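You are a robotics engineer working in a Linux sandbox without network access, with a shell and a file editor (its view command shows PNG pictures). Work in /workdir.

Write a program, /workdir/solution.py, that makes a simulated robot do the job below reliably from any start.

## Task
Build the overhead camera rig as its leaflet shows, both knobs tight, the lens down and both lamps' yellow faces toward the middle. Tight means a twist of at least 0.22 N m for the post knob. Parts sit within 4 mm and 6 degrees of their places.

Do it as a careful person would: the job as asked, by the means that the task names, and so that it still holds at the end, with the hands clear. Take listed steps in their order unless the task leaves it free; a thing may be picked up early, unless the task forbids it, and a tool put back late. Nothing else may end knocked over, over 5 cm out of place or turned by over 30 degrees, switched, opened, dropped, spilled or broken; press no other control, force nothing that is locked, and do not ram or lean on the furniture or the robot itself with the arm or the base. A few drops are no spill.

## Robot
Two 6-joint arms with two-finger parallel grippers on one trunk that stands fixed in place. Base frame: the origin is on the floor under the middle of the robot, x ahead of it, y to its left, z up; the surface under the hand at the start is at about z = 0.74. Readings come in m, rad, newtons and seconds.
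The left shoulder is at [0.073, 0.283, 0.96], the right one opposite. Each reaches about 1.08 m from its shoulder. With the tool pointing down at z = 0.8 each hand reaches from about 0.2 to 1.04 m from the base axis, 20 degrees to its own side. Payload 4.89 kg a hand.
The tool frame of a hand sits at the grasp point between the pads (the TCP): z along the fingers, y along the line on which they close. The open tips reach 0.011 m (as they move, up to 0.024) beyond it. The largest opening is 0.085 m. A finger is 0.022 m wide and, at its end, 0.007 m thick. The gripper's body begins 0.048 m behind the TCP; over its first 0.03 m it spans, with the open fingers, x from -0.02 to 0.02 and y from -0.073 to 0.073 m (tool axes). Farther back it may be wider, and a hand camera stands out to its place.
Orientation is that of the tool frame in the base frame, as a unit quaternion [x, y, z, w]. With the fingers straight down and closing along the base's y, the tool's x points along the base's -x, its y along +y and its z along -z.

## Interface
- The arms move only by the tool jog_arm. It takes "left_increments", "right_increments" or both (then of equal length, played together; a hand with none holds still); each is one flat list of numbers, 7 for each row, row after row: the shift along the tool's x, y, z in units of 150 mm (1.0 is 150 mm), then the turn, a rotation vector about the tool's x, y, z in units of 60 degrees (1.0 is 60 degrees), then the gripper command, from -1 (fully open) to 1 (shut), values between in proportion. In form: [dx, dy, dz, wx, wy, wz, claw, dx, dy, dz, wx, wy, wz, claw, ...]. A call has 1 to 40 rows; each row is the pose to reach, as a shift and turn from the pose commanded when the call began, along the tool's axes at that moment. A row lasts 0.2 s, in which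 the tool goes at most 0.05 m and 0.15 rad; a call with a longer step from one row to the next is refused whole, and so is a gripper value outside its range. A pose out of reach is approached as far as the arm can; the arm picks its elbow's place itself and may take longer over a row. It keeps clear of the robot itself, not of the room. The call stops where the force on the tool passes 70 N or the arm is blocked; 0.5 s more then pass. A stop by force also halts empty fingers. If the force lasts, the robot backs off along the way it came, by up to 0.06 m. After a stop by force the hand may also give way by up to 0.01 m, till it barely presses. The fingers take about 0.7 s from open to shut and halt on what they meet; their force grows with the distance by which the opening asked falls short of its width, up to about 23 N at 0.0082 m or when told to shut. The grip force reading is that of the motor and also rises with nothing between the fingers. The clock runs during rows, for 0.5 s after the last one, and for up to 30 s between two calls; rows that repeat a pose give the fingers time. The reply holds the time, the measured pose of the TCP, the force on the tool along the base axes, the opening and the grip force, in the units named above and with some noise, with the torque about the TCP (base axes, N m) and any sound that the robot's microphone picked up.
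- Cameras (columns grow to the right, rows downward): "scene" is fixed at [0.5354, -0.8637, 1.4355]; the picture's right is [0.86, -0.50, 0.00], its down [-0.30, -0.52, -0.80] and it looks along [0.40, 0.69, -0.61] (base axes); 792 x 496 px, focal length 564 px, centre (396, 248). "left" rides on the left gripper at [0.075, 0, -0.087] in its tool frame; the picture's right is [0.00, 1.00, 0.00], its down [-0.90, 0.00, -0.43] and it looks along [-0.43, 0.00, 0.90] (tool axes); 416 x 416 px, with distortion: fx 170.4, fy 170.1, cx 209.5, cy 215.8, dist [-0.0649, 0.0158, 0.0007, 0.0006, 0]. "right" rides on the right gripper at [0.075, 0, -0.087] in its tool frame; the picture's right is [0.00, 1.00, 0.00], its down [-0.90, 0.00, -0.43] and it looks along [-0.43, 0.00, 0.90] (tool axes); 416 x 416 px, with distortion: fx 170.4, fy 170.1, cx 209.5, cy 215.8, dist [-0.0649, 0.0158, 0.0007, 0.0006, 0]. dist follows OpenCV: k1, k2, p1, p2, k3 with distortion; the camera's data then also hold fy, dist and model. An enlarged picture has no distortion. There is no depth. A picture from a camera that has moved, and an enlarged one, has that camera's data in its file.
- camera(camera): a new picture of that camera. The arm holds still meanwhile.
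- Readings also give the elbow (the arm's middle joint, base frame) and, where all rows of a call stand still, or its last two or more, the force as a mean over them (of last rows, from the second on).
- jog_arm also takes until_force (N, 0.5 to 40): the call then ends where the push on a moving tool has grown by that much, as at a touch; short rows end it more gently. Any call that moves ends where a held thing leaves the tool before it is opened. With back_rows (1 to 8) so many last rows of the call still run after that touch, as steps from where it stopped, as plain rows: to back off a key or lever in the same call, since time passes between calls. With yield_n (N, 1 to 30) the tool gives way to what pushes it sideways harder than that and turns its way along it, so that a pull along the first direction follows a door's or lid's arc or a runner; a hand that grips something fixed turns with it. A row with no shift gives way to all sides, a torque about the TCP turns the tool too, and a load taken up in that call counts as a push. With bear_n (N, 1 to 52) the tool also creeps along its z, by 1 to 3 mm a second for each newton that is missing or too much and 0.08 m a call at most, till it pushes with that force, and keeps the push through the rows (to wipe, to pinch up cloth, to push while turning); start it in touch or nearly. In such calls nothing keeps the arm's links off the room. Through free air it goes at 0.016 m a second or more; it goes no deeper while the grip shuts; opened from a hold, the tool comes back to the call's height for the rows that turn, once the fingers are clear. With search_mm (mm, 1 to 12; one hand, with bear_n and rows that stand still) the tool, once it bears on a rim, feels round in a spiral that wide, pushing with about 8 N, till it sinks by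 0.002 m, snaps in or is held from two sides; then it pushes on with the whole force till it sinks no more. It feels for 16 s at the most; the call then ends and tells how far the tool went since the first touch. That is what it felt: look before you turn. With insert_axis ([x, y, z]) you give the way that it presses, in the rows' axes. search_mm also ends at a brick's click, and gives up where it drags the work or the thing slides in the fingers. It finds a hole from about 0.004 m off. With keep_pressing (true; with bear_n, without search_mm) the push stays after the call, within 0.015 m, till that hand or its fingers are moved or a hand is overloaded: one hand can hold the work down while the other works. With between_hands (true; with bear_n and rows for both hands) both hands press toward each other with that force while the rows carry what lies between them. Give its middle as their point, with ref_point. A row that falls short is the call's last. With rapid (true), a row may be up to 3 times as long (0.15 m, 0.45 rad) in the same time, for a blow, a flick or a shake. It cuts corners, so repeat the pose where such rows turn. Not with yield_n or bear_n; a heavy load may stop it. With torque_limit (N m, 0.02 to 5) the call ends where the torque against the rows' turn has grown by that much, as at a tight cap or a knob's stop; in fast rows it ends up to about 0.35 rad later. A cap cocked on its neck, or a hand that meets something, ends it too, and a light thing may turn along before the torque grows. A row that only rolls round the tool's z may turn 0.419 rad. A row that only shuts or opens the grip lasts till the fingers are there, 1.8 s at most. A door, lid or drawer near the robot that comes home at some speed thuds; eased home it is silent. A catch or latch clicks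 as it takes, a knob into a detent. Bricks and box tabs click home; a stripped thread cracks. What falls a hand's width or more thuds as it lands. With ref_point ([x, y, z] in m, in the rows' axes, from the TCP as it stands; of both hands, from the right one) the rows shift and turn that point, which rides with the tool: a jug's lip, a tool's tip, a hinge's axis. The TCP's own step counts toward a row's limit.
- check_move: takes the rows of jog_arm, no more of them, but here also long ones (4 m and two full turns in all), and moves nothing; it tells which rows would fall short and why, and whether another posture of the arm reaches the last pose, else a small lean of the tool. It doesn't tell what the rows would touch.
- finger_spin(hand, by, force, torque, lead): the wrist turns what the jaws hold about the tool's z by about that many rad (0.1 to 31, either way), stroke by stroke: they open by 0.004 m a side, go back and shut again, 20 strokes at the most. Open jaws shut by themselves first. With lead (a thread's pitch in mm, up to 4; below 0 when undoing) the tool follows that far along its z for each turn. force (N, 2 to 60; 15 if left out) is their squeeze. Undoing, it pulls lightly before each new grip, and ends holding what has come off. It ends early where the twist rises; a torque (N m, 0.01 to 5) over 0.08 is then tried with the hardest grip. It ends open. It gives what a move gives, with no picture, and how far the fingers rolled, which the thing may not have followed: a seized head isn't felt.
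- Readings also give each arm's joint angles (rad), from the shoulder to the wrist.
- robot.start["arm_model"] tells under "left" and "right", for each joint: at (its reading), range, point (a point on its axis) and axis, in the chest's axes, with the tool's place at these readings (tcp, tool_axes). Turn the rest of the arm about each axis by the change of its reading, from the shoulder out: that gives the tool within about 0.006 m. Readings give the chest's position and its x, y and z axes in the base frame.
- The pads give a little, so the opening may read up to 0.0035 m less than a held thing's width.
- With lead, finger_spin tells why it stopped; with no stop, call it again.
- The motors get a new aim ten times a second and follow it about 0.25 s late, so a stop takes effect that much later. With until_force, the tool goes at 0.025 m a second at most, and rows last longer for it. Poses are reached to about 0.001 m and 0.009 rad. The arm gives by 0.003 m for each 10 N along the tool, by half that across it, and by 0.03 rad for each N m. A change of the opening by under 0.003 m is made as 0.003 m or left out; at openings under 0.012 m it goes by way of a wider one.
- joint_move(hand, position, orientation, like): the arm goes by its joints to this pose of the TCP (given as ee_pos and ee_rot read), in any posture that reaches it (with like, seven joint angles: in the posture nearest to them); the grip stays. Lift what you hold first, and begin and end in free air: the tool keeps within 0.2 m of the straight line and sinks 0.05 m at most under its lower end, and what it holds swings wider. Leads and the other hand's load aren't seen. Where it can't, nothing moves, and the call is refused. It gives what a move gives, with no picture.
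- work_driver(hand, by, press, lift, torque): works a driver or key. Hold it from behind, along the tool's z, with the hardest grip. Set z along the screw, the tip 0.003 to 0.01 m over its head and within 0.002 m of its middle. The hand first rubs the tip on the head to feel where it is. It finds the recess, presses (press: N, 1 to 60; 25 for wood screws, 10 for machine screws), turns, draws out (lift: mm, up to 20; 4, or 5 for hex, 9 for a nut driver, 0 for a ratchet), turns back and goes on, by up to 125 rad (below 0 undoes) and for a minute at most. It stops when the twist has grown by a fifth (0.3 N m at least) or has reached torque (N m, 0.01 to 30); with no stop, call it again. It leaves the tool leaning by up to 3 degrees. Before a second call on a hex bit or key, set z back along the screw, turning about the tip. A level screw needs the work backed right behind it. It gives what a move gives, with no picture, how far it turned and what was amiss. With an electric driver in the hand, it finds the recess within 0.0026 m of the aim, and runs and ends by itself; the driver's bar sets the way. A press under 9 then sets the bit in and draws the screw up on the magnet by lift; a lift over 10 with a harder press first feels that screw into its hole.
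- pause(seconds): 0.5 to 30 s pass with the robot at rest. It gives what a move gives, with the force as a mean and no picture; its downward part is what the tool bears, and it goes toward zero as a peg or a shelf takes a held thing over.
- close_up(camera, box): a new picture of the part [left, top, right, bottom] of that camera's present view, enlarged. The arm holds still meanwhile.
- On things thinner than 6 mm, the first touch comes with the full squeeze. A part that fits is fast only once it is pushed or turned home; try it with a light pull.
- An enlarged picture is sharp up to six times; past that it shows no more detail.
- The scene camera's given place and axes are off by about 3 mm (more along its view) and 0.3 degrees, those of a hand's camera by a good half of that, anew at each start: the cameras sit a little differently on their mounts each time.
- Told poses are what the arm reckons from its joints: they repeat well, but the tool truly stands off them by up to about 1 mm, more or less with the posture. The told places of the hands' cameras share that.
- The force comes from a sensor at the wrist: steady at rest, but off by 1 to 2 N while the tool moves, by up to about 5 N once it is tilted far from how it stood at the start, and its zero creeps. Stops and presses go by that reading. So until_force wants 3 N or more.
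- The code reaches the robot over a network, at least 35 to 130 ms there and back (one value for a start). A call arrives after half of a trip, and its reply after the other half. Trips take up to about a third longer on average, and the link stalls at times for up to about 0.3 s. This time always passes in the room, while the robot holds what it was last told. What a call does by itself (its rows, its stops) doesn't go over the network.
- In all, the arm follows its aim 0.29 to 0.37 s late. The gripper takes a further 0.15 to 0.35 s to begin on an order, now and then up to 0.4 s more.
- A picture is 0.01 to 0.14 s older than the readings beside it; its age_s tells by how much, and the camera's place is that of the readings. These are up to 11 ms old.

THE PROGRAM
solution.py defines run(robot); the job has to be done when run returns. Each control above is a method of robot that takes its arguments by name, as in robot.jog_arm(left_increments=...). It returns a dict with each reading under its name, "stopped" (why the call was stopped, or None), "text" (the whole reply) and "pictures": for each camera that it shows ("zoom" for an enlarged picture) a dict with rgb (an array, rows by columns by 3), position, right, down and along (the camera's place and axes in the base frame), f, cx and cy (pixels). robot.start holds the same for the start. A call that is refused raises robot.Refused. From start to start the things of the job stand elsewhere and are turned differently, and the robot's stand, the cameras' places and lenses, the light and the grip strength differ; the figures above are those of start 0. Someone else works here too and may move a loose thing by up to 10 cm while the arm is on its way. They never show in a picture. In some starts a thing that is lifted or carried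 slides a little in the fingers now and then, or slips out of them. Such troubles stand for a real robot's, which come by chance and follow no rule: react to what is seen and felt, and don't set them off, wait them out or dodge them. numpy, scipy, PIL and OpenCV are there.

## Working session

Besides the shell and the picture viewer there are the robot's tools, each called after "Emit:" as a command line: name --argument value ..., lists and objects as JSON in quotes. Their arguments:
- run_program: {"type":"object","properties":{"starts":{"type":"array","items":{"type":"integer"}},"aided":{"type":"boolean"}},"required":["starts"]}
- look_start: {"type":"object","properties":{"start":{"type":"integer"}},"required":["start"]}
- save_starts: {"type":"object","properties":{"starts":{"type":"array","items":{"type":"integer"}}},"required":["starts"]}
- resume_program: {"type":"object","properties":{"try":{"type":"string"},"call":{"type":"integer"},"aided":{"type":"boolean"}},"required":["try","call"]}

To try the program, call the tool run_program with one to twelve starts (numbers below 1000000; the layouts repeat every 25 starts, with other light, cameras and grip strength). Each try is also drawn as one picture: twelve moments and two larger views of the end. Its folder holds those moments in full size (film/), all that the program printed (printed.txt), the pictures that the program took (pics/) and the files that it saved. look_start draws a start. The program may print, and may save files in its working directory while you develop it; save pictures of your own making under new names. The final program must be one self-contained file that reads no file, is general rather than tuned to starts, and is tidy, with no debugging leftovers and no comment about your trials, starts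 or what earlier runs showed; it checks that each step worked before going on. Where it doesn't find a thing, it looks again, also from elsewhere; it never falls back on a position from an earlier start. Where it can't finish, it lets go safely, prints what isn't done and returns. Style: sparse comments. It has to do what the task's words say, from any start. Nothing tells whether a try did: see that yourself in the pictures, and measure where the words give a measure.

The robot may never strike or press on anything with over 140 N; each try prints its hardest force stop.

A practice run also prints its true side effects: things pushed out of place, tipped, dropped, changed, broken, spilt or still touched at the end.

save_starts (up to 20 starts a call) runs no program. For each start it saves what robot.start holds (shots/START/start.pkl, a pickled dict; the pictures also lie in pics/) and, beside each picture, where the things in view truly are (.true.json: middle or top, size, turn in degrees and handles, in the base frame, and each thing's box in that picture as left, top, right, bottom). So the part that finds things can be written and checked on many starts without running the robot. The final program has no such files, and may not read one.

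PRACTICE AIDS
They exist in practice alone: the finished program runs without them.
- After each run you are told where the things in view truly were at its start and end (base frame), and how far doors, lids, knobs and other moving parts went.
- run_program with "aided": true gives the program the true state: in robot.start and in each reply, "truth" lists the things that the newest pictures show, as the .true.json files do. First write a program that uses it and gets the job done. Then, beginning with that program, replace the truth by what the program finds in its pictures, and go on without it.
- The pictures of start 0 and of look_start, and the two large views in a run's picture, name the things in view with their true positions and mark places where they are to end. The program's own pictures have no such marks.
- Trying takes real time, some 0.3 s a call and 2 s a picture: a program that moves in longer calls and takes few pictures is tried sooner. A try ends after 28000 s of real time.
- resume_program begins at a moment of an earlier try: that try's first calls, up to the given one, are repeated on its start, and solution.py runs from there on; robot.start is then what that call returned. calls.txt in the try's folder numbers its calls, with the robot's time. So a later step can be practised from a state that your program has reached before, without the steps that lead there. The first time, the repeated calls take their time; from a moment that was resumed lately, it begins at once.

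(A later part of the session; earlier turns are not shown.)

```bash
cd /workdir && cat src/10_geometry.py src/20_shape.py src/30_parts.py
```

```text
"""Builds the overhead camera rig in the order of its leaflet."""
import itertools
from dataclasses import dataclass, field
from functools import cached_property, lru_cache

import cv2
import numpy as np
from scipy import ndimage
from scipy.sparse.csgraph import dijkstra
from scipy.spatial import ConvexHull
from scipy.spatial.transform import Rotation

MM = 0.001
DEG = np.pi / 180
TABLE = 0.74
HANDS = ("left", "right")
X, Y, Z = np.eye(3)


# ---------------------------------------------------------------- geometry

def rot(vector):
    return Rotation.from_rotvec(vector).as_matrix()


def rotvec(matrix):
    return Rotation.from_matrix(matrix).as_rotvec()


def pose(R=None, p=(0, 0, 0)):
    T = np.eye(4)
    if R is not None:
        T[:3, :3] = R
    T[:3, 3] = p
    return T


def flat(x, y, z=0.0, yaw=0.0):
    return pose(rot(Z * yaw), (x, y, z))


def inverse(T):
    out = np.zeros_like(T)
    out[..., :3, :3] = np.swapaxes(T[..., :3, :3], -1, -2)
    out[..., :3, 3] = -np.einsum("...ij,...j->...i", out[..., :3, :3], T[..., :3, 3])
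    out[..., 3, 3] = 1
    return out


def apply(T, points):
    return np.asarray(points) @ np.swapaxes(T[..., :3, :3], -1, -2) + (T[:3, 3] if T.ndim == 2 else T[..., None, :3, 3])


def shifted(T, offset):
    out = np.array(T)
    out[..., :3, 3] += offset
    return out


def twist(six):
    six = np.asarray(six, float)
    out = np.broadcast_to(np.eye(4), six.shape[:-1] + (4, 4)).copy()
    out[..., :3, :3] = rot(six[..., 3:])
    out[..., :3, 3] = six[..., :3]
    return out


def untwist(T):
    return np.concatenate([T[..., :3, 3], rotvec(T[..., :3, :3])], axis=-1)


def yaw_of(T):
    return np.arctan2(T[1, 0], T[0, 0])


def wrap(angle):
    return (angle + np.pi) % (2 * np.pi) - np.pi


def norm(v):
    return np.linalg.norm(v, axis=-1)


def unit(v):
    return v / np.maximum(norm(v), 1e-12)[..., None]


def angle_between(a, b):
    return np.arccos(np.clip(np.sum(unit(a) * unit(b), axis=-1), -1, 1))


# ---------------------------------------------------------------- shapes (made in mm, kept in m)

def circle(radius, z, x=0.0, y=0.0, n=40):
    a = np.arange(n) * 2 * np.pi / n
    return np.stack([x + radius * np.cos(a), y + radius * np.sin(a), np.full(n, float(z))], axis=1)


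def rectangle(hx, hy, z, x=0.0, y=0.0):
    return np.array([[x + i * hx, y + j * hy, z] for i, j in ((1, 1), (-1, 1), (-1, -1), (1, -1))], float)


class Solid:
    def __init__(self, corners, rounded=False, turned=False):
        self.corners = np.asarray(corners, float) * MM
        self.rounded = rounded
        planes = ConvexHull(self.corners).equations
        self.planes = planes[np.unique(planes.round(5), axis=0, return_index=True)[1]]
        self.middle = (self.corners.min(0) + self.corners.max(0)) / 2
        self.half = self.corners.max(0) - self.middle
        self.fillet = self.half[0] if turned else 0.0
        self.radius = norm(self.corners - self.middle).max()

    def distance(self, points):
        """Signed distance to the upright box or cylinder round the solid."""
        q = np.abs(points - self.middle) - self.half
        x, y, z = q[..., 0] + self.fillet, q[..., 1] + self.fillet, q[..., 2]
        side = np.hypot(np.maximum(x, 0), np.maximum(y, 0)) + np.minimum(np.maximum(x, y), 0) - self.fillet
        return np.hypot(np.maximum(side, 0), np.maximum(z, 0)) + np.minimum(np.maximum(side, z), 0)

    def balls(self):
        radius = min(self.half.min(), 8 * MM)
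        axes = [np.linspace(-h, h, int(np.ceil(2 * h / (15 * MM) - 0.05)) + 1) if h > MM else [0.0]
                for h in self.half - radius]
        grid = np.array(list(itertools.product(*axes)))
        if self.fillet > radius:
            grid[:, :2] *= np.minimum(1, (self.fillet - radius) / np.maximum(norm(grid[:, :2]), 1e-9))[:, None]
        return np.hstack([grid + self.middle, np.full((len(grid), 1), radius)])

    def hides(self, eye, points, skin):
        rays = points - eye
        along = np.clip(rays @ (self.middle - eye) / np.sum(rays * rays, axis=1), 0, 1)
        near = np.flatnonzero(norm(eye + along[:, None] * rays - self.middle) < self.radius + abs(skin))
        hidden = np.zeros(len(points), bool)
        if len(near):
            start = self.planes[:, :3] @ eye + self.planes[:, 3] + skin
            slope = rays[near] @ self.planes[:, :3].T
            slope[np.abs(slope) < 1e-9] = 1e-9
            t = -start / slope
            hidden[near] = np.where(slope < 0, t, 0).max(1) < np.where(slope > 0, t, 1).min(1).clip(max=1)
        return hidden


class Shape:
    """Convex solids, which hide and collide, and the sharp or painted edges that pictures show."""

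    def __init__(self):
        self.solids = []
        self.points = np.zeros((0, 3))
        self.tangents = np.zeros((0, 3))

    def line(self, corners, closed=True, step=1.2):
        corners = np.asarray(corners, float)
        if closed:
            corners = np.vstack([corners, corners[:1]])
        run = np.concatenate([[0], np.cumsum(norm(np.diff(corners, axis=0)))])
        count = max(2, int(run[-1] / step))
        at = (np.arange(count) + 0.5) * run[-1] / count
        k = np.searchsorted(run, at) - 1
        tangents = unit(corners[k + 1] - corners[k])
        self.points = np.vstack([self.points, (corners[k] + tangents * (at - run[k])[:, None]) * MM])
        self.tangents = np.vstack([self.tangents, tangents])
        return self

    def prism(self, *rings, edges=True):
        self.solids.append(Solid(np.vstack(rings)))
        if edges:
            for ring in rings:
                self.line(ring)
            for corners in zip(*rings):
                self.line(corners, closed=False)
        return self

    def box(self, hx, hy, z0, z1, x=0.0, y=0.0, edges=True):
        return self.prism(rectangle(hx, hy, z0, x, y), rectangle(hx, hy, z1, x, y), edges=edges)

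    def soft_box(self, hx, hy, z0, z1, r):
        steps = np.linspace(0, np.pi / 2, 4)
        octant = np.unique(np.round([[np.cos(a) * np.cos(b), np.sin(a) * np.cos(b), np.sin(b)]
                                     for a in steps for b in steps], 6), axis=0)
        corner = octant * r + [hx - r, hy - r, (z1 - z0) / 2 - r]
        corners = np.vstack([corner * s for s in itertools.product((-1, 1), repeat=3)])
        self.solids.append(Solid(corners + [0, 0, (z0 + z1) / 2], rounded=True))
        return self

    def lathe(self, profile, x=0.0, y=0.0, n=40):
        self.solids.append(Solid(np.vstack([circle(r, z, x, y, n) for r, z in profile]), rounded=True, turned=True))
        return self

    def edges(self, eye):
        """Edge points and their tangents for an eye in the shape's frame, outlines included."""
        points, tangents = [self.points], [self.tangents]
        for solid in self.solids:
            if not solid.rounded:
                continue
            ahead = unit(solid.middle - eye)
            across = unit(np.cross(ahead, X if abs(ahead[0]) < 0.8 else Y))
            rays = solid.corners - eye
            seen = rays @ np.stack([across, np.cross(ahead, across)], axis=1) / (rays @ ahead)[:, None]
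            hull = solid.corners[cv2.convexHull((seen * 1000).astype(np.float32), returnPoints=False)[:, 0]]
            outline = Shape().line(hull / MM)
            points.append(outline.points)
            tangents.append(outline.tangents)
        return np.vstack(points), np.vstack(tangents)

    def hides(self, eye, points, skin=0.3 * MM):
        hidden = np.zeros(len(points), bool)
        for solid in self.solids:
            hidden |= solid.hides(eye, points, skin)
        return hidden

    def distance(self, points):
        return np.min([solid.distance(points) for solid in self.solids], axis=0)

    @cached_property
    def balls(self):
        return np.vstack([solid.balls() for solid in self.solids])

    @cached_property
    def bounds(self):
        return np.array([self.corners.min(0), self.corners.max(0)])

    @cached_property
    def corners(self):
        return np.vstack([self.points[::20]] + [solid.corners for solid in self.solids])


# ---------------------------------------------------------------- the parts (origin at the middle of the underside)

def base_shape():
    shape = Shape().soft_box(170, 70, 0, 12, 2.5).line(circle(29.5, 14, 0, 20)).line(circle(33, 14, 0, 20))
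    for side in (-1, 1):
        shape.box(15.4, 15.4, 12, 40, side * 150, 20).line(rectangle(10.4, 10.4, 40, side * 150, 20))
        shape.prism(*[rectangle(half, half, z, side * 105, -35) for half, z in ((6, 12), (6, 25), (4, 28))])
    return shape


def bar_shape():
    shape = Shape().box(168, 25, 0, 10).line(circle(18.5, 10))
    shape.lathe([(5, 10), (5, 26), (3.8, 28)], 100, n=16).line(circle(3.8, 28, 100))
    for side in (-1, 1):
        shape.line(circle(5, 10, side * 150))
        shape.lathe([(3, 10), (3, 20), (1.8, 22)], side * 62, n=16).line(circle(1.8, 22, side * 62))
    return shape


def lamp_shape():
    shape = Shape().soft_box(25, 13, 18, 82, 3).box(12.8, 12.8, 0, 18)
    for half, low, high in ((22, 53, 78), (20, 29.5, 42)):
        shape.line([[half, -13.1, low], [half, -13.1, high], [-half, -13.1, high], [-half, -13.1, low]])
    return shape


def post_shape():
    shape = Shape().prism(rectangle(8, 8, 0), rectangle(10, 10, 3), rectangle(10, 10, 170))
    return shape.lathe([(4, 170), (4, 190.5), (2.7, 192)], n=16)


def cradle_shape():
    shape = Shape().box(70, 25, 0, 8).line(circle(18.5, 8))
    for side in (-1, 1):
        shape.box(2.5, 25, 8, 20, side * 50.5).line(circle(3.7, 8, side * 62))
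    return shape


def camera_shape():
    shape = Shape().soft_box(47, 28, 22, 52, 4).lathe([(17, 0), (17, 22)]).line(rectangle(30.7, 22.5, 52.1, -11.7))
    return shape.line(circle(8.3, 52.1, 33.6, -9.4)).line(circle(3.9, 52.1, 33.6, 15.3))


def microphone_shape():
    shape = Shape().lathe([(13, 0), (13, 20)]).lathe([(9, 20), (9, 61), (7, 66)])
    return shape.line(circle(7, 66)).line(circle(9, 20))


def windscreen_shape():
    return Shape().lathe([(18, 0)] + [(18 * np.cos(a), 28 + 14 * np.sin(a)) for a in np.linspace(0, 1.45, 7)])


def dish_shape():
    return Shape().lathe([(27, 0), (27, 5), (39, 15), (44, 30), (43.5, 31)], n=48).line(circle(42, 31))


def knob_shape():
    def star(z):
        ring = circle(1, z, n=60)
        ring[:, :2] *= 17.7 + 2.2 * np.cos(5 * np.arctan2(ring[:, 1:2], ring[:, :1]))
        return ring
    shape = Shape().lathe([(10, 0), (10, 13)]).line(star(13)).line(star(20.6))
    shape.solids.append(Solid(np.vstack([circle(17.7, 13), circle(17.7, 20.6)]), turned=True))
    return shape


@dataclass
class Pinch:
    """The pads close along the axis on the point; reaches list how far past it the tips may go."""
    point: tuple
    axis: tuple
    width: float
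    reaches: tuple
    cost: float = 0.0


ROUND = 24
UPRIGHT, OVER, ON_SIDE, ON_END = np.zeros(3), X * np.pi, X * np.pi / 2, Y * np.pi / 2
RIM = (np.cos(18 * DEG), 0, -np.sin(18 * DEG))


@dataclass(eq=False)
class Kind:
    name: str
    count: int
    shape: Shape
    turns: int
    paint: tuple
    pinches: list
    depth: float = 0.0
    proud: float = 0.0
    rests: tuple = (UPRIGHT,)
    marks: tuple = ()
    zones: tuple = ()

    @cached_property
    def middle(self):
        return self.shape.bounds.mean(0)

    @cached_property
    def symmetries(self):
        return twist(np.outer(np.arange(self.turns) * 2 * np.pi / self.turns, [0, 0, 0, 0, 0, 1]))

    def resting(self, rest):
        """The pose on a level at height zero, with the middle over the origin."""
        T = pose(rot(rest))
        middle = apply(T, self.middle)
        return shifted(T, (-middle[0], -middle[1], -apply(T, self.shape.corners)[:, 2].min()))


def patch(xs, ys, zs):
    return np.array(list(itertools.product(xs, ys, zs))) * MM


KINDS = {kind.name: kind for kind in (
    Kind("base", 1, base_shape(), 1, ("grey", "dark"), []),
    Kind("dish", 1, dish_shape(), ROUND, ("pale",), [Pinch((39.6, 0, 24), RIM, 5.5, (8, 4))],
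         depth=3, rests=(UPRIGHT, OVER)),
    Kind("lamp", 2, lamp_shape(), 1, ("dark", "grey", "yellow"),
         [Pinch((0, 0, 62), Y, 26, (16, 8)), Pinch((0, 0, 62), X, 50, (16, 8, 3), 0.1)],
         depth=16, rests=(UPRIGHT, ON_SIDE, -ON_SIDE, ON_END, -ON_END, OVER),
         marks=(("yellow", patch(range(-15, 16, 5), [-13.5], [33, 36, 39])),)),
    Kind("hood", 2, Shape().box(28.8, 16.8, 0, 32.5), 2, ("pale",),
         [Pinch((0, 0, 21), Y, 33.6, (10, 5)), Pinch((0, 0, 21), X, 57.6, (10, 5), 0.2)],
         depth=30, rests=(UPRIGHT, ON_SIDE, OVER)),
    Kind("post", 2, post_shape(), 4, ("pale",),
         [Pinch((0, 0, z), Y, 20, (7, 4, 1), abs(z - 100) / 100) for z in (85, 105, 125, 145)],
         depth=28, rests=(ON_END, UPRIGHT),
         marks=(("pale", patch([-10.2], [-5, 0, 5], [7, 15, 158, 166])),
                ("wood", np.vstack([patch([-8], [-9, 9], [178, 183, 188]), patch([0], [-4, 4], [-8, -12])])))),
    Kind("bar", 1, bar_shape(), 1, ("blue",),
         [Pinch((x, 0, 5), Y, 50, (2.5, 1, -0.5, -2, -3.5), abs(x) / 50) for x in (0, -25, 25)],
         depth=22, rests=(UPRIGHT,), marks=(("pale", patch([98, 100, 102], [-2, 0, 2], [28.2])),)),
    Kind("knob", 2, knob_shape(), 5, ("red",), [Pinch((0.3, 0, 17), X, 38.4, (9, 5))],
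         depth=12, proud=7, rests=(UPRIGHT, OVER)),
    Kind("cradle", 1, cradle_shape(), 2, ("red",),
         [Pinch((x, 0, 4), Y, 50, (2, 0.5, -1, -2.5, -4), abs(x) / 50) for x in (0, -25, 25)]
         + [Pinch((50.5, 0, 15), X, 5, (4, 2, 0), 2.0)],
         depth=12, rests=(UPRIGHT, OVER)),
    Kind("camera", 1, camera_shape(), 1, ("dark", "grey", "blue"), [Pinch((0, 0, 38), Y, 56, (10, 6))],
         depth=26, rests=(UPRIGHT, OVER, ON_SIDE, -ON_SIDE),
         marks=(("blue", patch([-36, -30, -24], [-15, 0, 15], [52.3])), ("pale", patch([31, 36], [-12, -7], [52.3])))),
    Kind("microphone", 1, microphone_shape(), ROUND, ("dark", "grey", "pale"), [Pinch((0, 0, 45), Y, 18, (14, 7))],
         depth=18, rests=(UPRIGHT, ON_END + Y * 0.066), marks=(("dark", circle(13.2, 8, n=12) * MM),),
         zones=((("dark", "grey"), 0, 18), (("pale",), 58, 66))),
    Kind("windscreen", 1, windscreen_shape(), ROUND, ("yellow",), [Pinch((0, 0, 20), Y, 36, (10, 6))],
         depth=34, rests=(UPRIGHT, ON_END)),
)}


@dataclass(eq=False)
class Part:
    kind: Kind
    T: np.ndarray
    score: float = 0.0
    askew: bool = False

    @property
    def body(self):
        return self.kind.shape, self.T

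    @property
    def middle(self):
        return apply(self.T, self.kind.middle)
```

```bash
cd /workdir && cat src/40_fit.py src/45_detect.py
```

```text
# ---------------------------------------------------------------- pictures and edge fitting

class View:
    def __init__(self, picture, camera, T=None, blinds=()):
        self.camera = camera
        self.rgb = np.ascontiguousarray(picture["rgb"])
        axes = np.stack([picture["right"], picture["down"], picture["along"]], axis=1)
        self.told = pose(Rotation.from_matrix(axes).as_matrix(), picture["position"])
        self.T = self.told if T is None else T
        self.f = np.array([picture["f"], picture.get("fy") or picture["f"]])
        self.centre = np.array([picture["cx"], picture["cy"]]) - 0.5
        self.dist = picture.get("dist")
        self.size = np.array(self.rgb.shape[1::-1])
        self.blinds = list(blinds)
        self.tool = None
        self.wood = None
        self.cache = {}

    @property
    def eye(self):
        return self.T[:3, 3]

    def project(self, points):
        local = (points - self.eye) @ self.T[:3, :3]
        xy = np.clip(local[..., :2] / np.maximum(local[..., 2:], 1e-3), -2.5, 2.5)
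        if self.dist is not None:
            k1, k2, p1, p2, k3 = self.dist
            x, y = xy[..., 0], xy[..., 1]
            r = x * x + y * y
            gain = 1 + r * (k1 + r * (k2 + r * k3))
            xy = np.stack([x * gain + 2 * p1 * x * y + p2 * (r + 2 * x * x),
                           y * gain + p1 * (r + 2 * y * y) + 2 * p2 * x * y], axis=-1)
        return xy * self.f + self.centre

    def inside(self, uv, margin=2):
        return np.all((uv >= margin) & (uv <= self.size - 1 - margin), axis=-1)

    def hidden(self, points, bodies=()):
        out = np.zeros(len(points), bool)
        for shape, T in [*self.blinds, *bodies]:
            back = inverse(T)
            out |= shape.hides(apply(back, self.eye), apply(back, points), skin=-0.5 * MM)
        return out

    def mask(self, bodies, grow=0):
        out = np.zeros(self.size[::-1], np.uint8)
        for shape, T in bodies:
            for solid in shape.solids:
                corners = apply(T, solid.corners)
                if ((corners - self.eye) @ self.T[:3, 2]).max() > 0:
                    cv2.fillConvexPoly(out, cv2.convexHull(np.round(self.project(corners)).astype(np.int32)), 1)
        return (cv2.dilate(out, np.ones((2 * grow + 1, 2 * grow + 1), np.uint8)) if grow else out) > 0

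    def smooth(self, blur):
        if blur not in self.cache:
            self.cache[blur] = cv2.GaussianBlur(self.rgb.astype(np.float32), (0, 0), blur)
        return self.cache[blur]

    def slopes(self, blur):
        """The colour gradient's tensor, scaled so that a clear edge gives about one."""
        if ("slopes", blur) not in self.cache:
            image = np.log(self.smooth(blur) + 25)
            gx, gy = (cv2.Sobel(image, cv2.CV_32F, *d, scale=blur / 8 / 0.12) for d in ((1, 0), (0, 1)))
            tensor = np.dstack([(gx * gx).sum(2), (gx * gy).sum(2), (gy * gy).sum(2)])
            power = tensor[..., 0] + tensor[..., 2]
            self.cache["slopes", blur] = tensor / (power + 1)[..., None]
        return self.cache["slopes", blur]


def sample(image, uv):
    grid = np.asarray(uv, np.float32).reshape(-1, 2)
    padded = np.zeros((-(-len(grid) // 256) * 256, 2), np.float32)
    padded[:len(grid)] = grid
    out = cv2.remap(image, padded.reshape(-1, 256, 2), None, cv2.INTER_LINEAR, borderMode=cv2.BORDER_REPLICATE)
    return out.reshape(-1, *image.shape[2:])[:len(grid)].reshape(uv.shape[:-1] + image.shape[2:])


def visible_edges(shape, T, view, others=(), most=500):
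    eye = apply(inverse(T), view.eye)
    points, tangents = shape.edges(eye)
    keep = view.inside(view.project(apply(T, points)), 4) & (norm(np.cross(tangents, unit(points - eye))) > 0.3)
    points, tangents = points[keep], tangents[keep]
    stride = 1 + len(points) // (2 * most)
    points, tangents = points[::stride], tangents[::stride]
    keep = ~shape.hides(eye, points) & ~view.hidden(apply(T, points), others)
    return points[keep], tangents[keep]


def project_edges(view, T, points, tangents):
    uv = view.project(apply(T, points))
    run = unit(view.project(apply(T, points + tangents * 0.2 * MM)) - uv)
    return uv, np.stack([-run[..., 1], run[..., 0]], axis=-1)


def edge_peaks(view, uv, normals, reach):
    """Offsets along the normals at which the colour steps, and how clear each step is (0 to 1)."""
    offsets = np.arange(-reach - 2, reach + 3, dtype=float)
    lines = uv[:, None] + offsets[:, None] * normals[:, None]
    side = np.stack([normals[:, 1], -normals[:, 0]], axis=1)[:, None]
    profile = sum(sample(view.smooth(0.6), lines + side * s) for s in (-1.5, 0, 1.5)) / 3
    step = norm(profile[:, 2:] - profile[:, :-2])
    before, here, after = step[:, :-2], step[:, 1:-1], step[:, 2:]
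    peak = (here >= before) & (here > after) & view.inside(lines[:, 2:-2], 1)
    where = offsets[2:-2] + 0.5 * (before - after) / np.minimum(before - 2 * here + after, -1e-6)
    contrast = np.maximum(here - 4, 0) / (profile[:, 2:-2].mean(2) + 40)
    return np.where(peak, where, 0), peak * contrast ** 2 / (contrast ** 2 + 0.13 ** 2)


def match_edges(view, uv, normals, spread):
    where, clear = edge_peaks(view, uv, normals, int(2.5 * spread) + 1)
    weight = clear * np.exp(-0.5 * (where / spread) ** 2)
    best = weight.argmax(1)[:, None]
    return np.take_along_axis(where, best, 1)[:, 0], np.take_along_axis(weight, best, 1)[:, 0]


def edge_jacobian(view, points, normals, frame):
    """Pixels along the normals for each small twist of the points in the given frame."""
    uv = view.project(points)
    pull = np.stack([np.sum((view.project(points + d * 1e-5) - uv) * normals, axis=1) / 1e-5
                     for d in frame[:3, :3].T], axis=1)
    return np.hstack([pull, np.cross(apply(inverse(frame), points), pull)])


@dataclass
class Fit:
    T: np.ndarray
    score: float = 0.0
    count: int = 0
    sigma: np.ndarray = field(default_factory=lambda: np.ones(6))


def scan_edges(shape, T, views, frame, spans, others=(), keep=3):
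    """The poses on a grid of twists in the frame whose edges lie best on the pictures' edges."""
    size = norm(apply(inverse(frame) @ T, shape.corners)).max()
    travel = np.asarray(spans) * np.repeat([1, size / 1.5], 3)
    step = next(s for s in np.arange(1.2, 30, 0.2) * MM if np.prod(2 * np.ceil(travel / s) + 1) < 2500)
    axes = [np.linspace(-span, span, 2 * int(np.ceil(way / step)) + 1) for span, way in zip(spans, travel)]
    grid = np.stack(np.meshgrid(*axes, indexing="ij"), axis=-1)
    poses = frame @ twist(grid.reshape(-1, 6)) @ inverse(frame) @ T
    total = np.zeros(len(poses))
    for view in views:
        points, tangents = visible_edges(shape, T, view, others, most=110)
        if len(points) < 8:
            continue
        pixels = step * view.f[0] / norm(apply(T, points).mean(0) - view.eye)
        uv, n = project_edges(view, poses, points, tangents)
        t = sample(view.slopes(float(np.clip(round(pixels * 0.6), 1, 6))), uv)
        lie = t[..., 0] * n[..., 0] ** 2 + 2 * t[..., 1] * n[..., 0] * n[..., 1] + t[..., 2] * n[..., 1] ** 2
        total += np.sum(lie ** 2 / (t[..., 0] + t[..., 2] + 1e-6) * view.inside(uv), axis=1)
    cube = total.reshape(grid.shape[:-1])
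    tops = np.flatnonzero(cube == ndimage.maximum_filter(cube, 3))
    tops = tops[np.argsort(-total[tops])[:keep]]
    return poses[tops[total[tops] >= 0.75 * total[tops[0]]]]


def refine_edges(shape, T, views, frame, sigmas, others=(), prior=None, spreads=(4, 3, 2, 1.5, 1.2, 1.0)):
    """Least squares on the edges; sigmas say how far each twist in the frame may stray from the prior pose."""
    prior = T if prior is None else prior
    stiff = 1 / np.asarray(sigmas, float) ** 2
    normal, score, count = np.diag(stiff), 0.0, 0
    for turn, spread in enumerate(spreads):
        if turn % 2 == 0:
            edges = [visible_edges(shape, T, view, others) for view in views]
        normal = np.diag(stiff)
        push = -stiff * untwist(inverse(frame) @ T @ inverse(prior) @ frame)
        score, count = 0.0, 0
        for view, (points, tangents) in zip(views, edges):
            if len(points) < 4:
                continue
            uv, normals = project_edges(view, T, points, tangents)
            offset, weight = match_edges(view, uv, normals, spread)
            J = edge_jacobian(view, apply(T, points), normals, frame)
            normal += 0.25 * J.T @ (J * weight[:, None])
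            push += 0.25 * J.T @ (offset * weight)
            score, count = score + weight.sum(), count + len(weight)
        T = frame @ twist(np.linalg.solve(normal, push)) @ inverse(frame) @ T
    return Fit(T, score / max(count, 1), count, np.sqrt(np.diag(np.linalg.inv(normal))))


def fit_edges(shape, T, views, frame, spans, sigmas, others=()):
    starts = scan_edges(shape, T, views, frame, spans, others) if max(spans) > 0 else [T]
    return max((refine_edges(shape, start, views, frame, sigmas, others, T) for start in starts),
               key=lambda fit: fit.score)


# ---------------------------------------------------------------- finding parts by colour and outline

COLOURS = ("wood", "red", "yellow", "blue", "pale", "grey", "dark")
CELL = 4 * MM
LEVELS = np.array([4, 10, 17, 25, 35, 48, 63, 76]) * MM
AREA = np.array([[0.54, -0.76], [1.34, 0.68]])
EASIEST_FIRST = ("base", "bar", "camera", "dish", "cradle", "knob", "windscreen", "hood", "post", "lamp", "microphone")


def tones(view):
    light = np.log(view.smooth(0.8) + 8)
    return np.dstack([light[..., 0] - light[..., 1], light[..., 1] - light[..., 2], light[..., 1]])


def wood_tone(views):
    """The commonest warm hue in the pictures, with its usual brightness."""
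    pixels = np.vstack([tones(view)[::4, ::4].reshape(-1, 3) for view in views])
    pixels = pixels[(pixels[:, 0] + pixels[:, 1] > 0.38) & (pixels[:, 2] > 3.8)]
    for spread in (0.2, 0.1, 0.05):
        pixels = pixels[norm(pixels[:, :2] - np.median(pixels[:, :2], axis=0)) < spread]
    return np.median(pixels, axis=0)


def colours(view):
    if "colours" not in view.cache:
        red, yellow, light = np.moveaxis(tones(view) - view.wood, 2, 0)
        wood = (np.abs(red) < 0.08) & (np.abs(yellow) < 0.11) & (light > -0.9) & (light < 0.45)
        tests = [wood, red > 0.35, yellow > 0.3, red < -0.38, light > -0.05, light > -0.62]
        view.cache["colours"] = np.select(tests, range(len(tests)), len(tests)).astype(np.uint8)
    return view.cache["colours"]


def painted(labels, paint):
    return np.array([name in paint for name in COLOURS])[labels]


def gather(view, image, points):
    """Which points lie in the picture, and the image's values there."""
    uv = np.round(view.project(points)).astype(int)
    inside = np.flatnonzero(view.inside(uv, 0))
    return inside, image[uv[inside, 1], uv[inside, 0]]


class Volume:
    """For cells just above the table: what each picture shows there."""

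    def __init__(self, views, table):
        self.axes = [np.arange(low, high, CELL) for low, high in AREA.T]
        cells = np.stack(np.meshgrid(*self.axes, TABLE + LEVELS, indexing="ij"), axis=-1)
        self.on_table = table.covers(cells[:, :, 0], 5 * MM)
        self.size = cells.shape[:3]
        self.views = views
        self.pixels = [gather(view, np.arange(view.size.prod(), dtype=np.int32).reshape(view.size[::-1]),
                              cells.reshape(-1, 3)) for view in views]
        self.share = None

    def count(self, known):
        """The share of the pictures that show each colour in a cell, where no known part is in the way."""
        votes = np.zeros((len(COLOURS) + 1, np.prod(self.size)), np.float32)
        for view, (inside, pixel) in zip(self.views, self.pixels):
            labels = np.where(view.mask(view.blinds + [part.body for part in known], 2), len(COLOURS), colours(view))
            votes[labels.ravel()[pixel], inside] += 1
        seen = votes[:-1].sum(0)
        self.share = (votes[:-1] / np.maximum(seen, 1.5)).reshape(-1, *self.size)
        self.share[0][seen.reshape(self.size) == 0] = 0.2

    def mean(self, cube, probes, yaw, spots):
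        offset = np.round(apply(flat(0, 0, 0, yaw), probes)[:, :2] / CELL).astype(int)
        i, j = (np.clip(spots[:, None, k] + offset[:, k], 0, self.size[k] - 1) for k in (0, 1))
        return cube[i, j, np.searchsorted(LEVELS, probes[:, 2] - 1e-6)].mean(1)

    def propose(self, kind, rest, most):
        """Poses at which the part's colours fill its body and the table shows round it."""
        T = kind.resting(rest)
        reach = np.abs(apply(T, kind.shape.corners)[:, :2]).max(0) + 14 * MM
        probes = np.stack(np.meshgrid(*[np.arange(-r, r, 2 * MM) for r in reach], LEVELS, indexing="ij"), axis=-1)
        local = apply(inverse(T), probes)
        gap = kind.shape.distance(local)
        under = np.minimum.accumulate(gap[..., ::-1], axis=2)[..., ::-1]
        shuffled = np.random.default_rng(0).permutation
        outer = shuffled(probes[(under > 7 * MM) & (under < 12 * MM)])[:60]
        zones = [(sum(self.share[COLOURS.index(name)] for name in paint),
                  shuffled(probes[(gap < -1.5 * MM) & (local[..., 2] > low * MM) & (local[..., 2] < high * MM)])[:60])
                 for paint, low, high in kind.zones or [(kind.paint, 0, 200)]]
        free = np.minimum(self.share[0] * 2.5, 1)
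        near = ndimage.maximum_filter(zones[0][0].max(2), 13) > 0.5
        spots = np.argwhere(near & self.on_table)
        whole = 2 * np.pi if kind.zones else np.pi
        yaws = [0.0] if kind.turns > 4 and abs(T[2, 2]) > 0.9 else np.arange(0, whole, 9 * MM / norm(reach))
        best, turn = np.zeros((2, *self.size[:2]))
        for yaw in yaws:
            at = spots[self.mean(zones[0][0], zones[0][1][:8], yaw, spots) > 0.35]
            filled = np.prod([self.mean(*zone, yaw, at) for zone in zones], axis=0) ** (2 / len(zones))
            score = filled * self.mean(free, outer, yaw, at)
            better = score > best[tuple(at.T)]
            best[tuple(at[better].T)], turn[tuple(at[better].T)] = score[better], yaw
        tops = np.argwhere((best == ndimage.maximum_filter(best, 9)) & (best > max(0.05, 0.3 * best.max())))
        tops = tops[np.argsort(-best[tuple(tops.T)])[:most]]
        return [flat(self.axes[0][i], self.axes[1][j], TABLE, turn[i, j]) @ T for i, j in tops]


def views_of(kind, T, views, most=6):
    """The pictures that show the most of a part."""
    points = apply(T, kind.shape.balls[:, :3])
    shown = [np.mean(view.inside(view.project(points), 6) & ~view.hidden(points))
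             / norm(points.mean(0) - view.eye) for view in views]
    return [views[k] for k in np.argsort(shown)[::-1][:most] if shown[k] > 0.25 * max(shown)]


def colour_match(kind, T, views, others=()):
    """How well the part's paint fills its outline and ends there, and how well its marks show (-1 to 1)."""
    fill, rim, marks = np.zeros(2), np.zeros(2), np.zeros(2)
    for view in views:
        labels = colours(view)
        paint = painted(labels, kind.paint)
        shown = ~view.mask([*view.blinds, *others], 1)
        grow = max(1, round(1.5 * MM * view.f[0] / norm(apply(T, kind.middle) - view.eye)))
        body = [(kind.shape, T)]
        inner, outer = view.mask(body) & shown, view.mask(body, 4 * grow) & ~view.mask(body, grow) & shown
        fill += np.sum(paint[inner] + 0.5 * (~paint[inner] & (labels[inner] > 0))), inner.sum()
        rim += np.sum((labels[outer] == 0) + 0.6 * (~paint[outer] & (labels[outer] > 0))), outer.sum()
        for colour, points in kind.marks:
            points = points[~kind.shape.hides(apply(inverse(T), view.eye), points, 0.0)]
            points = apply(T, points)
            label = gather(view, labels, points[~view.hidden(points, others)])[1]
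            marks += np.sum(np.where(label == COLOURS.index(colour), 1, -1)), len(label)
    return fill[0] / (fill[1] + 1), rim[0] / (rim[1] + 1), marks[0] / (marks[1] + 6)


def fit_resting(kind, T, views, others=(), span=6 * MM, flips=True, rise=0.7 * MM, tilt=1e-4):
    """Fits a part that lies on a level, either way round where that makes a difference; the better one first."""
    extent = T[:3, :3] * (kind.shape.bounds[1] - kind.middle)
    long = extent[:2, np.argmax(norm(extent[:2].T))]
    frame = flat(*apply(T, kind.middle), np.arctan2(long[1], long[0]))
    spun = kind.turns == ROUND and abs(T[2, 2]) > 0.9
    turn = 0 if spun else np.pi / 5 if kind.turns == 5 else min(1.5 * span / norm(long), 0.5)
    sigmas = [0.02, 0.02, rise, tilt, tilt, 1e-4 if spun else 0.5]
    starts = [T]
    if flips and (kind.turns == 1 or abs(T[2, 2]) < 0.9):
        starts.append(frame @ flat(0, 0, 0, np.pi) @ inverse(frame) @ T)
    found = []
    for start in starts:
        slim = kind.name in ("post", "bar")
        fit = fit_edges(kind.shape, start, views, frame, [0 if slim else span, span, 0, 0, 0, turn], sigmas, others)
        if slim:
            along = fit.T @ inverse(start) @ frame
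            fit = fit_edges(kind.shape, fit.T, views, along, [span + 25 * MM, 0, 0, 0, 0, 0], sigmas, others)
        fill, rim, marks = colour_match(kind, fit.T, views, others)
        found.append(Part(kind, fit.T, fit.score * (fit.count > 20) * fill * rim * (1 + 0.3 * marks)))
    return sorted(found, key=lambda part: -part.score)


def overlap(a, b):
    return any(other.kind.shape.distance(apply(inverse(other.T) @ one.T, one.kind.shape.balls[:, :3])).min() < -2 * MM
               for one, other in ((a, b), (b, a)))


def detect(views, table, wanted, known, toppled=False):
    """The best matches for a list of kinds, clear of the known parts and of each other."""
    volume = Volume(views, table)
    taken, missing = [], list(wanted)
    for least in (0.4, 0.22):
        for kind in [KINDS[name] for name in EASIEST_FIRST if KINDS[name] in missing]:
            volume.count(known + taken)
            others = [part.body for part in known + taken]
            guesses = []
            for rest in kind.rests if toppled else kind.rests[:1]:
                for T in volume.propose(kind, rest, 8):
                    best = views_of(kind, T, views)
                    guesses.append((np.prod(colour_match(kind, T, best, others)[:2]), T, best))
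            found = []
            for match, T, best in sorted(guesses, key=lambda guess: -guess[0])[:8]:
                sure = [part for part in found if part.score > 0.45]
                if match < 0.25 or (len(sure) >= missing.count(kind) and not toppled):
                    break
                if toppled or not any(overlap(Part(kind, T), other) for other in sure):
                    found.append(fit_resting(kind, T, best, others)[0])
            for part in sorted(found, key=lambda part: -part.score):
                if kind in missing and part.score > least and not any(overlap(part, other) for other in known + taken):
                    taken.append(part)
                    missing.remove(kind)
    return taken


class Table:
    """The top's outline, and how far each place lies from the things on it that are no parts of the rig."""
    STEP = 10 * MM

    def __init__(self):
        axes = [np.arange(low, high, self.STEP) for low, high in AREA.T] + [TABLE + np.arange(0.005, 0.34, self.STEP)]
        self.cells = np.stack(np.meshgrid(*axes, indexing="ij"), axis=-1)
        self.gaps = np.ones(self.cells.shape[:3])
        self.front, self.back = AREA[:, 0]
        self.sides = None

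    def map_outline(self, views):
        floor = self.cells[:, :, 0].reshape(-1, 3) * [1, 1, 0] + Z * TABLE
        wood, seen = np.zeros((2, len(floor)))
        for view in views:
            inside, label = gather(view, np.where(view.mask(view.blinds, 2), -1, colours(view).astype(int)), floor)
            wood[inside] += label == 0
            seen[inside] += label >= 0
        top = ndimage.binary_opening((wood > 0.7 * seen).reshape(self.cells.shape[:2]), np.ones((4, 4)))
        corners = floor[top.ravel(), :2]
        self.sides = ConvexHull(corners).equations
        self.front, self.back = np.percentile(corners[:, 0], [0.5, 99.5]) + [-self.STEP, self.STEP]

    def covers(self, points, margin=0.0):
        return (points[..., :2] @ self.sides[:, :2].T + self.sides[:, 2]).max(-1) < self.STEP / 2 - margin

    def map_clutter(self, views, parts):
        points = self.cells.reshape(-1, 3)
        wood, other = np.zeros((2, len(points)))
        for view in views:
            masked = view.mask(view.blinds + [part.body for part in parts], 4)
            inside, label = gather(view, np.where(masked, -1, colours(view).astype(int)), points)
            wood[inside] += label == 0
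            other[inside] += label > 0
        wood, other = wood.reshape(self.gaps.shape), other.reshape(self.gaps.shape)
        foot = (other[..., 0] >= 2) & (wood[..., 0] < 0.25 * other[..., 0]) & self.covers(self.cells[:, :, 0], self.STEP)
        foot = ndimage.binary_opening(foot, np.ones((2, 2)))
        solid = np.logical_and.accumulate(wood < 0.25 * other + 0.1, axis=2) & foot[..., None]
        solid[..., :4] |= ndimage.binary_dilation(foot)[..., None]
        if solid.any():
            self.gaps = (ndimage.distance_transform_edt(~solid) - 0.7) * self.STEP

    def clutter(self, points):
        index = (points - self.cells[0, 0, 0]) / self.STEP
        return ndimage.map_coordinates(self.gaps, np.moveaxis(index, -1, 0), order=1, mode="nearest")

    def distance(self, points):
        """To the top, which may be thick, to the wall behind it and to the clutter."""
        ahead, above = self.front - points[..., 0], points[..., 2] - TABLE
        top = np.hypot(np.maximum(ahead, 0), np.maximum(above, 0)) + np.minimum(np.maximum(ahead, above), 0)
        return np.minimum(np.minimum(top, self.back - points[..., 0]), self.clutter(points))
```

```bash
cd /workdir && cat src/50_arm.py src/55_plan.py
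```

```text
# ---------------------------------------------------------------- driving an arm

class Trouble(Exception):
    """Something did not go as planned; a new look and a new try may mend it."""


def between(A, B, shares):
    shares = np.asarray(shares, float)[:, None]
    out = np.repeat(A[None], len(shares), axis=0)
    out[:, :3, :3] = A[:3, :3] @ rot(shares * rotvec(A[:3, :3].T @ B[:3, :3]))
    out[:, :3, 3] += shares * (B[:3, 3] - A[:3, 3])
    return out


def line(A, B, step):
    turn = norm(rotvec(A[:3, :3].T @ B[:3, :3]))
    count = int(max(norm(B[:3, 3] - A[:3, 3]) / step, turn / min(0.13, step * 8))) + 1
    return list(between(A, B, np.arange(1, count + 1) / count))


class Link:
    """The robot's controls, with its newest readings."""

    def __init__(self, robot):
        self.robot = robot
        self.readings = robot.start

    def call(self, control, **arguments):
        try:
            reply = getattr(self.robot, control)(**arguments)
        except self.robot.Refused as refusal:
            raise Trouble(f"{control} was refused: {refusal}") from None
        if "t" in reply:
            self.readings = reply
        return reply

    def play(self, paths, **options):
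        """Takes each arm through its tool poses and tells why it stopped early, if it did."""
        origins = {arm: arm.T for arm in paths}
        for first in range(0, len(next(iter(paths.values()))), 40):
            rows = {}
            for arm, path in paths.items():
                part = np.array(path[first:first + 40])
                steps = untwist(inverse(origins[arm]) @ part) / np.repeat([0.15, np.pi / 3], 3)
                rows[arm.name + "_increments"] = np.c_[steps, np.full(len(part), arm.claw)].ravel().tolist()
                origins[arm] = part[-1]
            stopped = self.call("jog_arm", **rows, **options)["stopped"]
            if stopped:
                return stopped
        return None


class Arm:
    def __init__(self, link, name):
        self.link, self.name = link, name
        self.side = 1 if name == "left" else -1
        self.lens = View(link.readings["pictures"][name], name)
        self.mount = self.told_mount = inverse(self.T) @ self.lens.told
        self.wood = None
        self.claw = -1.0
        self.load = None
        self.held = None
        self.grip_width = 0.0

    def reading(self, what):
        return np.array(self.link.readings[f"{self.name}_{what}"], float)

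    @property
    def T(self):
        return pose(Rotation.from_quat(self.reading("ee_rot")).as_matrix(), self.reading("ee_pos"))

    @property
    def joints(self):
        return solve_joints(self.side, self.T)[0]

    @property
    def width(self):
        return float(self.reading("grip_width"))

    @property
    def force(self):
        return self.reading("ft_force")

    @property
    def holds(self):
        return self.width > 0.4 * self.grip_width

    @property
    def balls(self):
        """Balls in the tool's frame that cover the gripper and its load."""
        balls = hand_balls(round(self.width / MM))
        if self.load is None:
            return balls
        own = self.load.kind.shape.balls
        return np.vstack([balls, np.c_[apply(self.held, own[:, :3]), own[:, 3]]])

    def play(self, path, **options):
        return self.link.play({self: path}, **options)

    def glide(self, T, step=0.015, hold=2, **options):
        return self.play(line(self.T, T, step) + [T] * hold, **options)

    def jaws(self, width):
        self.claw = float(np.clip(1 - 2 * width / OPEN, -1, 1))
        self.play([self.T])
        self.play([self.T] * 2)

    def settle(self, goal, point=(0, 0, 0)):
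        """Trims the pose, in the steps that the arm can make, so that a point of the tool's frame comes right."""
        for _ in range(4):
            error = inverse(self.T) @ goal
            turn = rotvec(error[:3, :3])
            turn[np.abs(turn) < 0.0048] = 0
            shift = apply(error, point) - rot(turn) @ point
            shift[np.abs(shift) < 0.65 * MM] = 0
            if not (turn.any() or shift.any()):
                return
            self.glide(self.T @ pose(rot(turn), shift), step=0.008)

    def picture(self, box):
        reply = self.link.call("close_up", camera=self.name, box=[int(v) for v in box])
        view = View(reply["pictures"]["zoom"], self.name)
        view.tool = view.told @ inverse(self.told_mount)
        view.T = view.tool @ self.mount
        view.blinds = [(hand_shape(round(self.width / MM)), view.tool)]
        view.wood = self.wood
        return view

    def sees(self, tool, points, bodies):
        """Which of the points the camera would show with the tool at that pose."""
        self.lens.T = tool @ self.mount
        hidden = self.lens.hidden(points, [(hand_shape(round(self.width / MM)), tool), *bodies])
        return self.lens.inside(self.lens.project(points), 8) & ~hidden

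    def look(self, points, margin=10):
        """An enlarged picture of those of the points that the camera sees."""
        self.lens.T = self.T @ self.mount
        uv = self.lens.project(points)
        uv = uv[self.lens.inside(uv) & ((points - self.lens.eye) @ self.lens.T[:3, 2] > 0.02)]
        if not len(uv):
            raise Trouble("the place is out of the camera's view")
        size = np.clip(np.ptp(uv, axis=0).max() + 2 * margin, 72, self.lens.size.min() - 4)
        corner = np.clip((uv.min(0) + uv.max(0) - size) / 2, 2, self.lens.size - 2 - size)
        return self.picture([*corner, *(corner + size)])

    def calibrate(self):
        """Finds where the camera truly sits, from how it sees the open pads."""
        self.link.call("pause", seconds=0.6)
        pads = pad_edges(round(self.width / MM, 1))
        view = self.look(apply(self.T, pads.points), margin=16)
        view.T, view.blinds = view.told, []
        fit = fit_edges(pads, self.T, [view], self.T, [7 * MM] * 3 + [0] * 3, [4 * MM] * 3 + [0.001] * 3)
        if fit.score > 0.45:
            self.told_mount = inverse(self.T) @ view.told
            self.mount = inverse(fit.T) @ view.told
        return fit.score > 0.45


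# ---------------------------------------------------------------- free ways and grips

FAR = 0.06
BACK = 0.045
SLACKS = (0.024, 0.014, 0.008)


def arm_balls(side, q, balls):
    T, links = forward(side, q)
    return np.concatenate([apply(T, balls[:, :3]), links], axis=-2), np.r_[balls[:, 3], LINK_RADII]


def gap_to_parts(centres, radii, parts):
    points = centres.reshape(-1, 3)
    room = np.broadcast_to(radii + FAR, centres.shape[:-1]).flatten()
    for part in parts:
        shape = part.kind.shape
        near = np.flatnonzero(norm(points - part.middle) < room + norm(shape.bounds[1] - part.kind.middle))
        room[near] = np.minimum(room[near], shape.distance(apply(inverse(part.T), points[near])))
    return (room.reshape(centres.shape[:-1]) - radii).min(-1)


def gap_to_table(centres, radii, table):
    return (table.distance(centres) - radii).min(-1)


def gap_to_balls(centres, radii, others, other_radii):
    large, other_large = radii > 0.013, other_radii > 0.013
    apart = norm(centres[..., large, None, :] - others[..., None, other_large, :])
    return (apart - radii[large, None] - other_radii[other_large]).min((-1, -2))


class Space:
    """The room round an arm with its load."""

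    def __init__(self, arm, table, parts, other):
        self.side, self.balls, self.table, self.parts = arm.side, arm.balls, table, parts
        self.other = arm_balls(other.side, other.joints, other.balls)
        self.ceiling = TABLE + (0.095 if arm.load is None else 0.0)
        self.margins = (0.025, 0.01) if arm.load is None else (0.04, 0.022, 0.01)

    def gaps(self, q):
        centres, radii = arm_balls(self.side, q, self.balls)
        return np.stack([gap_to_parts(centres, radii, self.parts), gap_to_table(centres, radii, self.table),
                         gap_to_balls(centres, radii, *self.other) - 0.02,
                         (centres[..., 2] - radii).min(-1) - self.ceiling + 0.02], axis=-1)

    def allows(self, tools, margin):
        q, spare = solve_joints(self.side, tools)
        return (spare > 0) & (self.gaps(q)[..., :3].min(-1) > margin)


class Router:
    """A way through free air, in straight stretches of the joints."""

    def __init__(self, space, start, goal):
        self.side, self.balls, self.gaps, self.margins = space.side, space.balls, space.gaps, space.margins
        self.tools = np.array([start, goal])
        self.ends, spare = solve_joints(self.side, self.tools)
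        self.end_gaps = self.gaps(self.ends)
        if spare[1] < -6 * MM or self.end_gaps[1, :3].min() < -MM:
            raise Trouble("the hand has no room where it is to go")

    def clear(self, q, margin):
        away = norm(forward(self.side, q)[0][:, None, :3, 3] - self.tools[:, :3, 3])
        needed = (self.end_gaps - 1.5 * MM + away[..., None] * [0.15, 0.15, 0.15, 0.4]).min(1)
        return np.all(self.gaps(q) >= np.minimum(needed, margin), axis=-1)

    def stretch(self, a, b, step):
        centres = arm_balls(self.side, np.linspace(a, b, 5), self.balls)[0]
        return np.linspace(a, b, int(norm(np.diff(centres, axis=0)).max(1).sum() / step) + 2)

    def stations(self):
        tools = []
        for share, turn in itertools.product((0, 0.5, 1), repeat=2):
            T = forward(self.side, self.ends[0] + turn * (self.ends[1] - self.ends[0]))[0]
            T[:3, 3] = self.tools[0, :3, 3] + share * (self.tools[1, :3, 3] - self.tools[0, :3, 3])
            inward = unit((shoulder(self.side) - T[:3, 3]) * [1, 1, 0])
            tools += [shifted(T, Z * rise + inward * back)
                      for rise in (0.0, 0.03, 0.07, 0.12, 0.19, 0.27) for back in (0, 0.06, 0.14, 0.24)]
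        tools = np.array(tools)
        chance = np.random.default_rng(0)
        tools = np.concatenate([tools, shifted(tools, chance.normal(0, 0.06, (len(tools), 3)))])
        q, spare = solve_joints(self.side, tools)
        return q[(spare > 0) & (tools[:, 0, 3] > 0.36)]

    def corners(self, margin):
        if self.clear(self.stretch(*self.ends, 0.008), margin).all():
            return self.ends
        stations = self.stations()
        nodes = np.vstack([self.ends, stations[self.clear(stations, margin)]])
        places = np.c_[forward(self.side, nodes)[0][:, :3, 3], 0.1 * nodes[:, 3:]]
        lengths = norm(places[:, None] - places) + 0.05
        checked = set()
        for _ in range(400):
            before = dijkstra(lengths, indices=1, return_predecessors=True)[1]
            if before[0] < 0:
                break
            way = [0]
            while way[-1] != 1:
                way.append(before[way[-1]])
            for i, j in zip(way, way[1:]):
                if (i, j) not in checked and not self.clear(self.stretch(nodes[i], nodes[j], 0.012), margin).all():
                    lengths[i, j] = lengths[j, i] = 0
                    break
                checked.add((i, j))
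            else:
                return nodes[way]
        return None

    def rows(self):
        """Tool poses for the way, closer together where it is narrow."""
        corners = next((way for way in map(self.corners, self.margins) if way is not None), None)
        if corners is None:
            raise Trouble("there is no free way")
        rows = []
        for a, b in zip(corners, corners[1:]):
            q = self.stretch(a, b, 0.003)
            tools = forward(self.side, q)[0]
            moves = untwist(inverse(tools[:-1]) @ tools[1:])
            room = ndimage.minimum_filter1d(self.gaps(q)[1:, :3].min(1), 11)
            pace = np.clip(0.008 + 0.6 * room, 0.008, 0.042)
            time = np.cumsum(np.maximum(norm(moves[:, :3]) / pace, norm(moves[:, 3:]) / (pace * 3)) + 1e-9)
            at = np.interp(np.linspace(0, time[-1], int(time[-1]) + 2)[1:], np.r_[0, time], np.linspace(0, 1, len(q)))
            rows += [*forward(self.side, a + at[:, None] * (b - a))[0], tools[-1], tools[-1]]
        return rows


@dataclass
class Grips:
    poses: np.ndarray
    widths: np.ndarray
    costs: np.ndarray


def make_grips(shape, pinches):
    found = []
    for pinch in pinches:
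        axis = np.array(pinch.axis, float)
        down = unit(axis * axis[2] - Z)
        balls = hand_balls(round(pinch.width))
        body = balls[balls[:, 3] > 0.01]
        for flip, angle, reach in itertools.product((1, -1), range(0, 360, 10), pinch.reaches):
            z = rot(axis * angle * DEG) @ down
            G = pose(np.stack([np.cross(flip * axis, z), flip * axis, z], axis=1),
                     np.array(pinch.point) * MM - z * (tip(pinch.width * MM) - reach * MM))
            if (shape.distance(apply(G, body[:, :3])) - body[:, 3]).min() > 2 * MM:
                found.append((G, pinch.width * MM, pinch.cost + 0.03 * (pinch.reaches[0] - reach)))
    return Grips(*map(np.array, zip(*found)))


@lru_cache
def grips_of(kind):
    return make_grips(kind.shape, kind.pinches)


def backed(T, by=BACK):
    return shifted(T, -by * T[..., :3, 2])


@dataclass
class Access:
    """For each grip on a part at some place: the cost of having the tool there, its pose and its opening."""
    costs: np.ndarray
    tools: np.ndarray
    openings: np.ndarray


def tool_access(side, tools, widths, rise, table, parts, supports=(), lenience=0.0):
    """Costs and openings for tool poses that are come to along the fingers and left upward, or the reverse."""
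    stops = np.stack([tools, backed(tools, BACK / 2), backed(tools), shifted(tools, Z * rise / 2), shifted(tools, Z * rise)], 1)
    q, spare = solve_joints(side, stops)
    costs, openings = np.full(len(tools), np.inf), np.zeros(len(tools))
    others = [part for part in parts if part not in supports]
    possible = (spare.min(1) > -3 * lenience) & (tools[:, 2, 2] < 0.1) & (np.ptp(q[..., 5], axis=1) < 1)
    for width in np.unique(widths):
        chosen = np.flatnonzero(possible & (widths == width))
        shut = arm_balls(side, q[chosen], hand_balls(round(width / MM)))
        low = np.minimum(gap_to_table(*shut, table), gap_to_parts(*shut, supports)).min(1, initial=1)
        body = (shut[0][..., shut[1] > 0.01, :], shut[1][shut[1] > 0.01])
        narrow = np.minimum(gap_to_parts(*shut, others), gap_to_table(*body, table) - 4 * MM).min(1, initial=1)
        keep = np.minimum(low - 1.4 * MM, narrow - 2.5 * MM) > -lenience
        chosen, narrow = chosen[keep], narrow[keep]
        for slack in SLACKS:
            opening = min(OPEN, width + slack)
            wide = arm_balls(side, q[chosen, :3], hand_balls(round(opening / MM)))
            low = np.minimum(gap_to_table(*wide, table), gap_to_parts(*wide, supports)).min(1, initial=1)
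            room = np.minimum(narrow, gap_to_parts(*wide, others).min(1, initial=1))
            cost = 80 * (np.maximum(0.012 - room, 0) + 0.4 * (SLACKS[0] - slack)) ** 1.2
            cost = np.where(np.minimum(low - 1.4 * MM, room - 2.5 * MM) > -lenience, cost, np.inf)
            better = cost < costs[chosen]
            costs[chosen[better]], openings[chosen[better]] = cost[better], opening
    lean = np.arccos(np.clip(-tools[:, 2, 2], -1, 1))
    strain = 15 * np.maximum(0.02 - spare.min(1), 0) + 0.04 * np.abs(q[:, 0, 5]) + 0.3 * q[:, 0, 4] ** 2
    return costs + 0.5 * lean ** 2 + strain, openings


def access(side, kind, T, rise, table, parts, supports=(), allowed=None):
    grips = grips_of(kind)
    chosen = np.arange(len(grips.costs)) if allowed is None else np.flatnonzero(allowed)
    tools = T @ kind.symmetries[:, None] @ grips.poses[chosen]
    costs, openings = (values.reshape(tools.shape[:2]) for values in tool_access(
        side, tools.reshape(-1, 4, 4), np.tile(grips.widths[chosen], kind.turns), rise, table, parts, supports))
    best = costs.argmin(0), np.arange(len(chosen))
    out = Access(np.full(len(grips.costs), np.inf), np.zeros_like(grips.poses), np.zeros(len(grips.costs)))
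    out.costs[chosen], out.tools[chosen], out.openings[chosen] = costs[best], tools[best], openings[best]
    return out


@dataclass
class Carry:
    """One arm takes a part with the tool at one pose and lets go of it at another."""
    cost: float
    side: int
    width: float
    take: np.ndarray
    take_opening: float
    put: np.ndarray


def best_carry(side, kind, take, put):
    grips = grips_of(kind)
    costs = grips.costs + take.costs + put.costs
    k = costs.argmin()
    return Carry(costs[k], side, grips.widths[k], take.tools[k], take.openings[k], put.tools[k])
```

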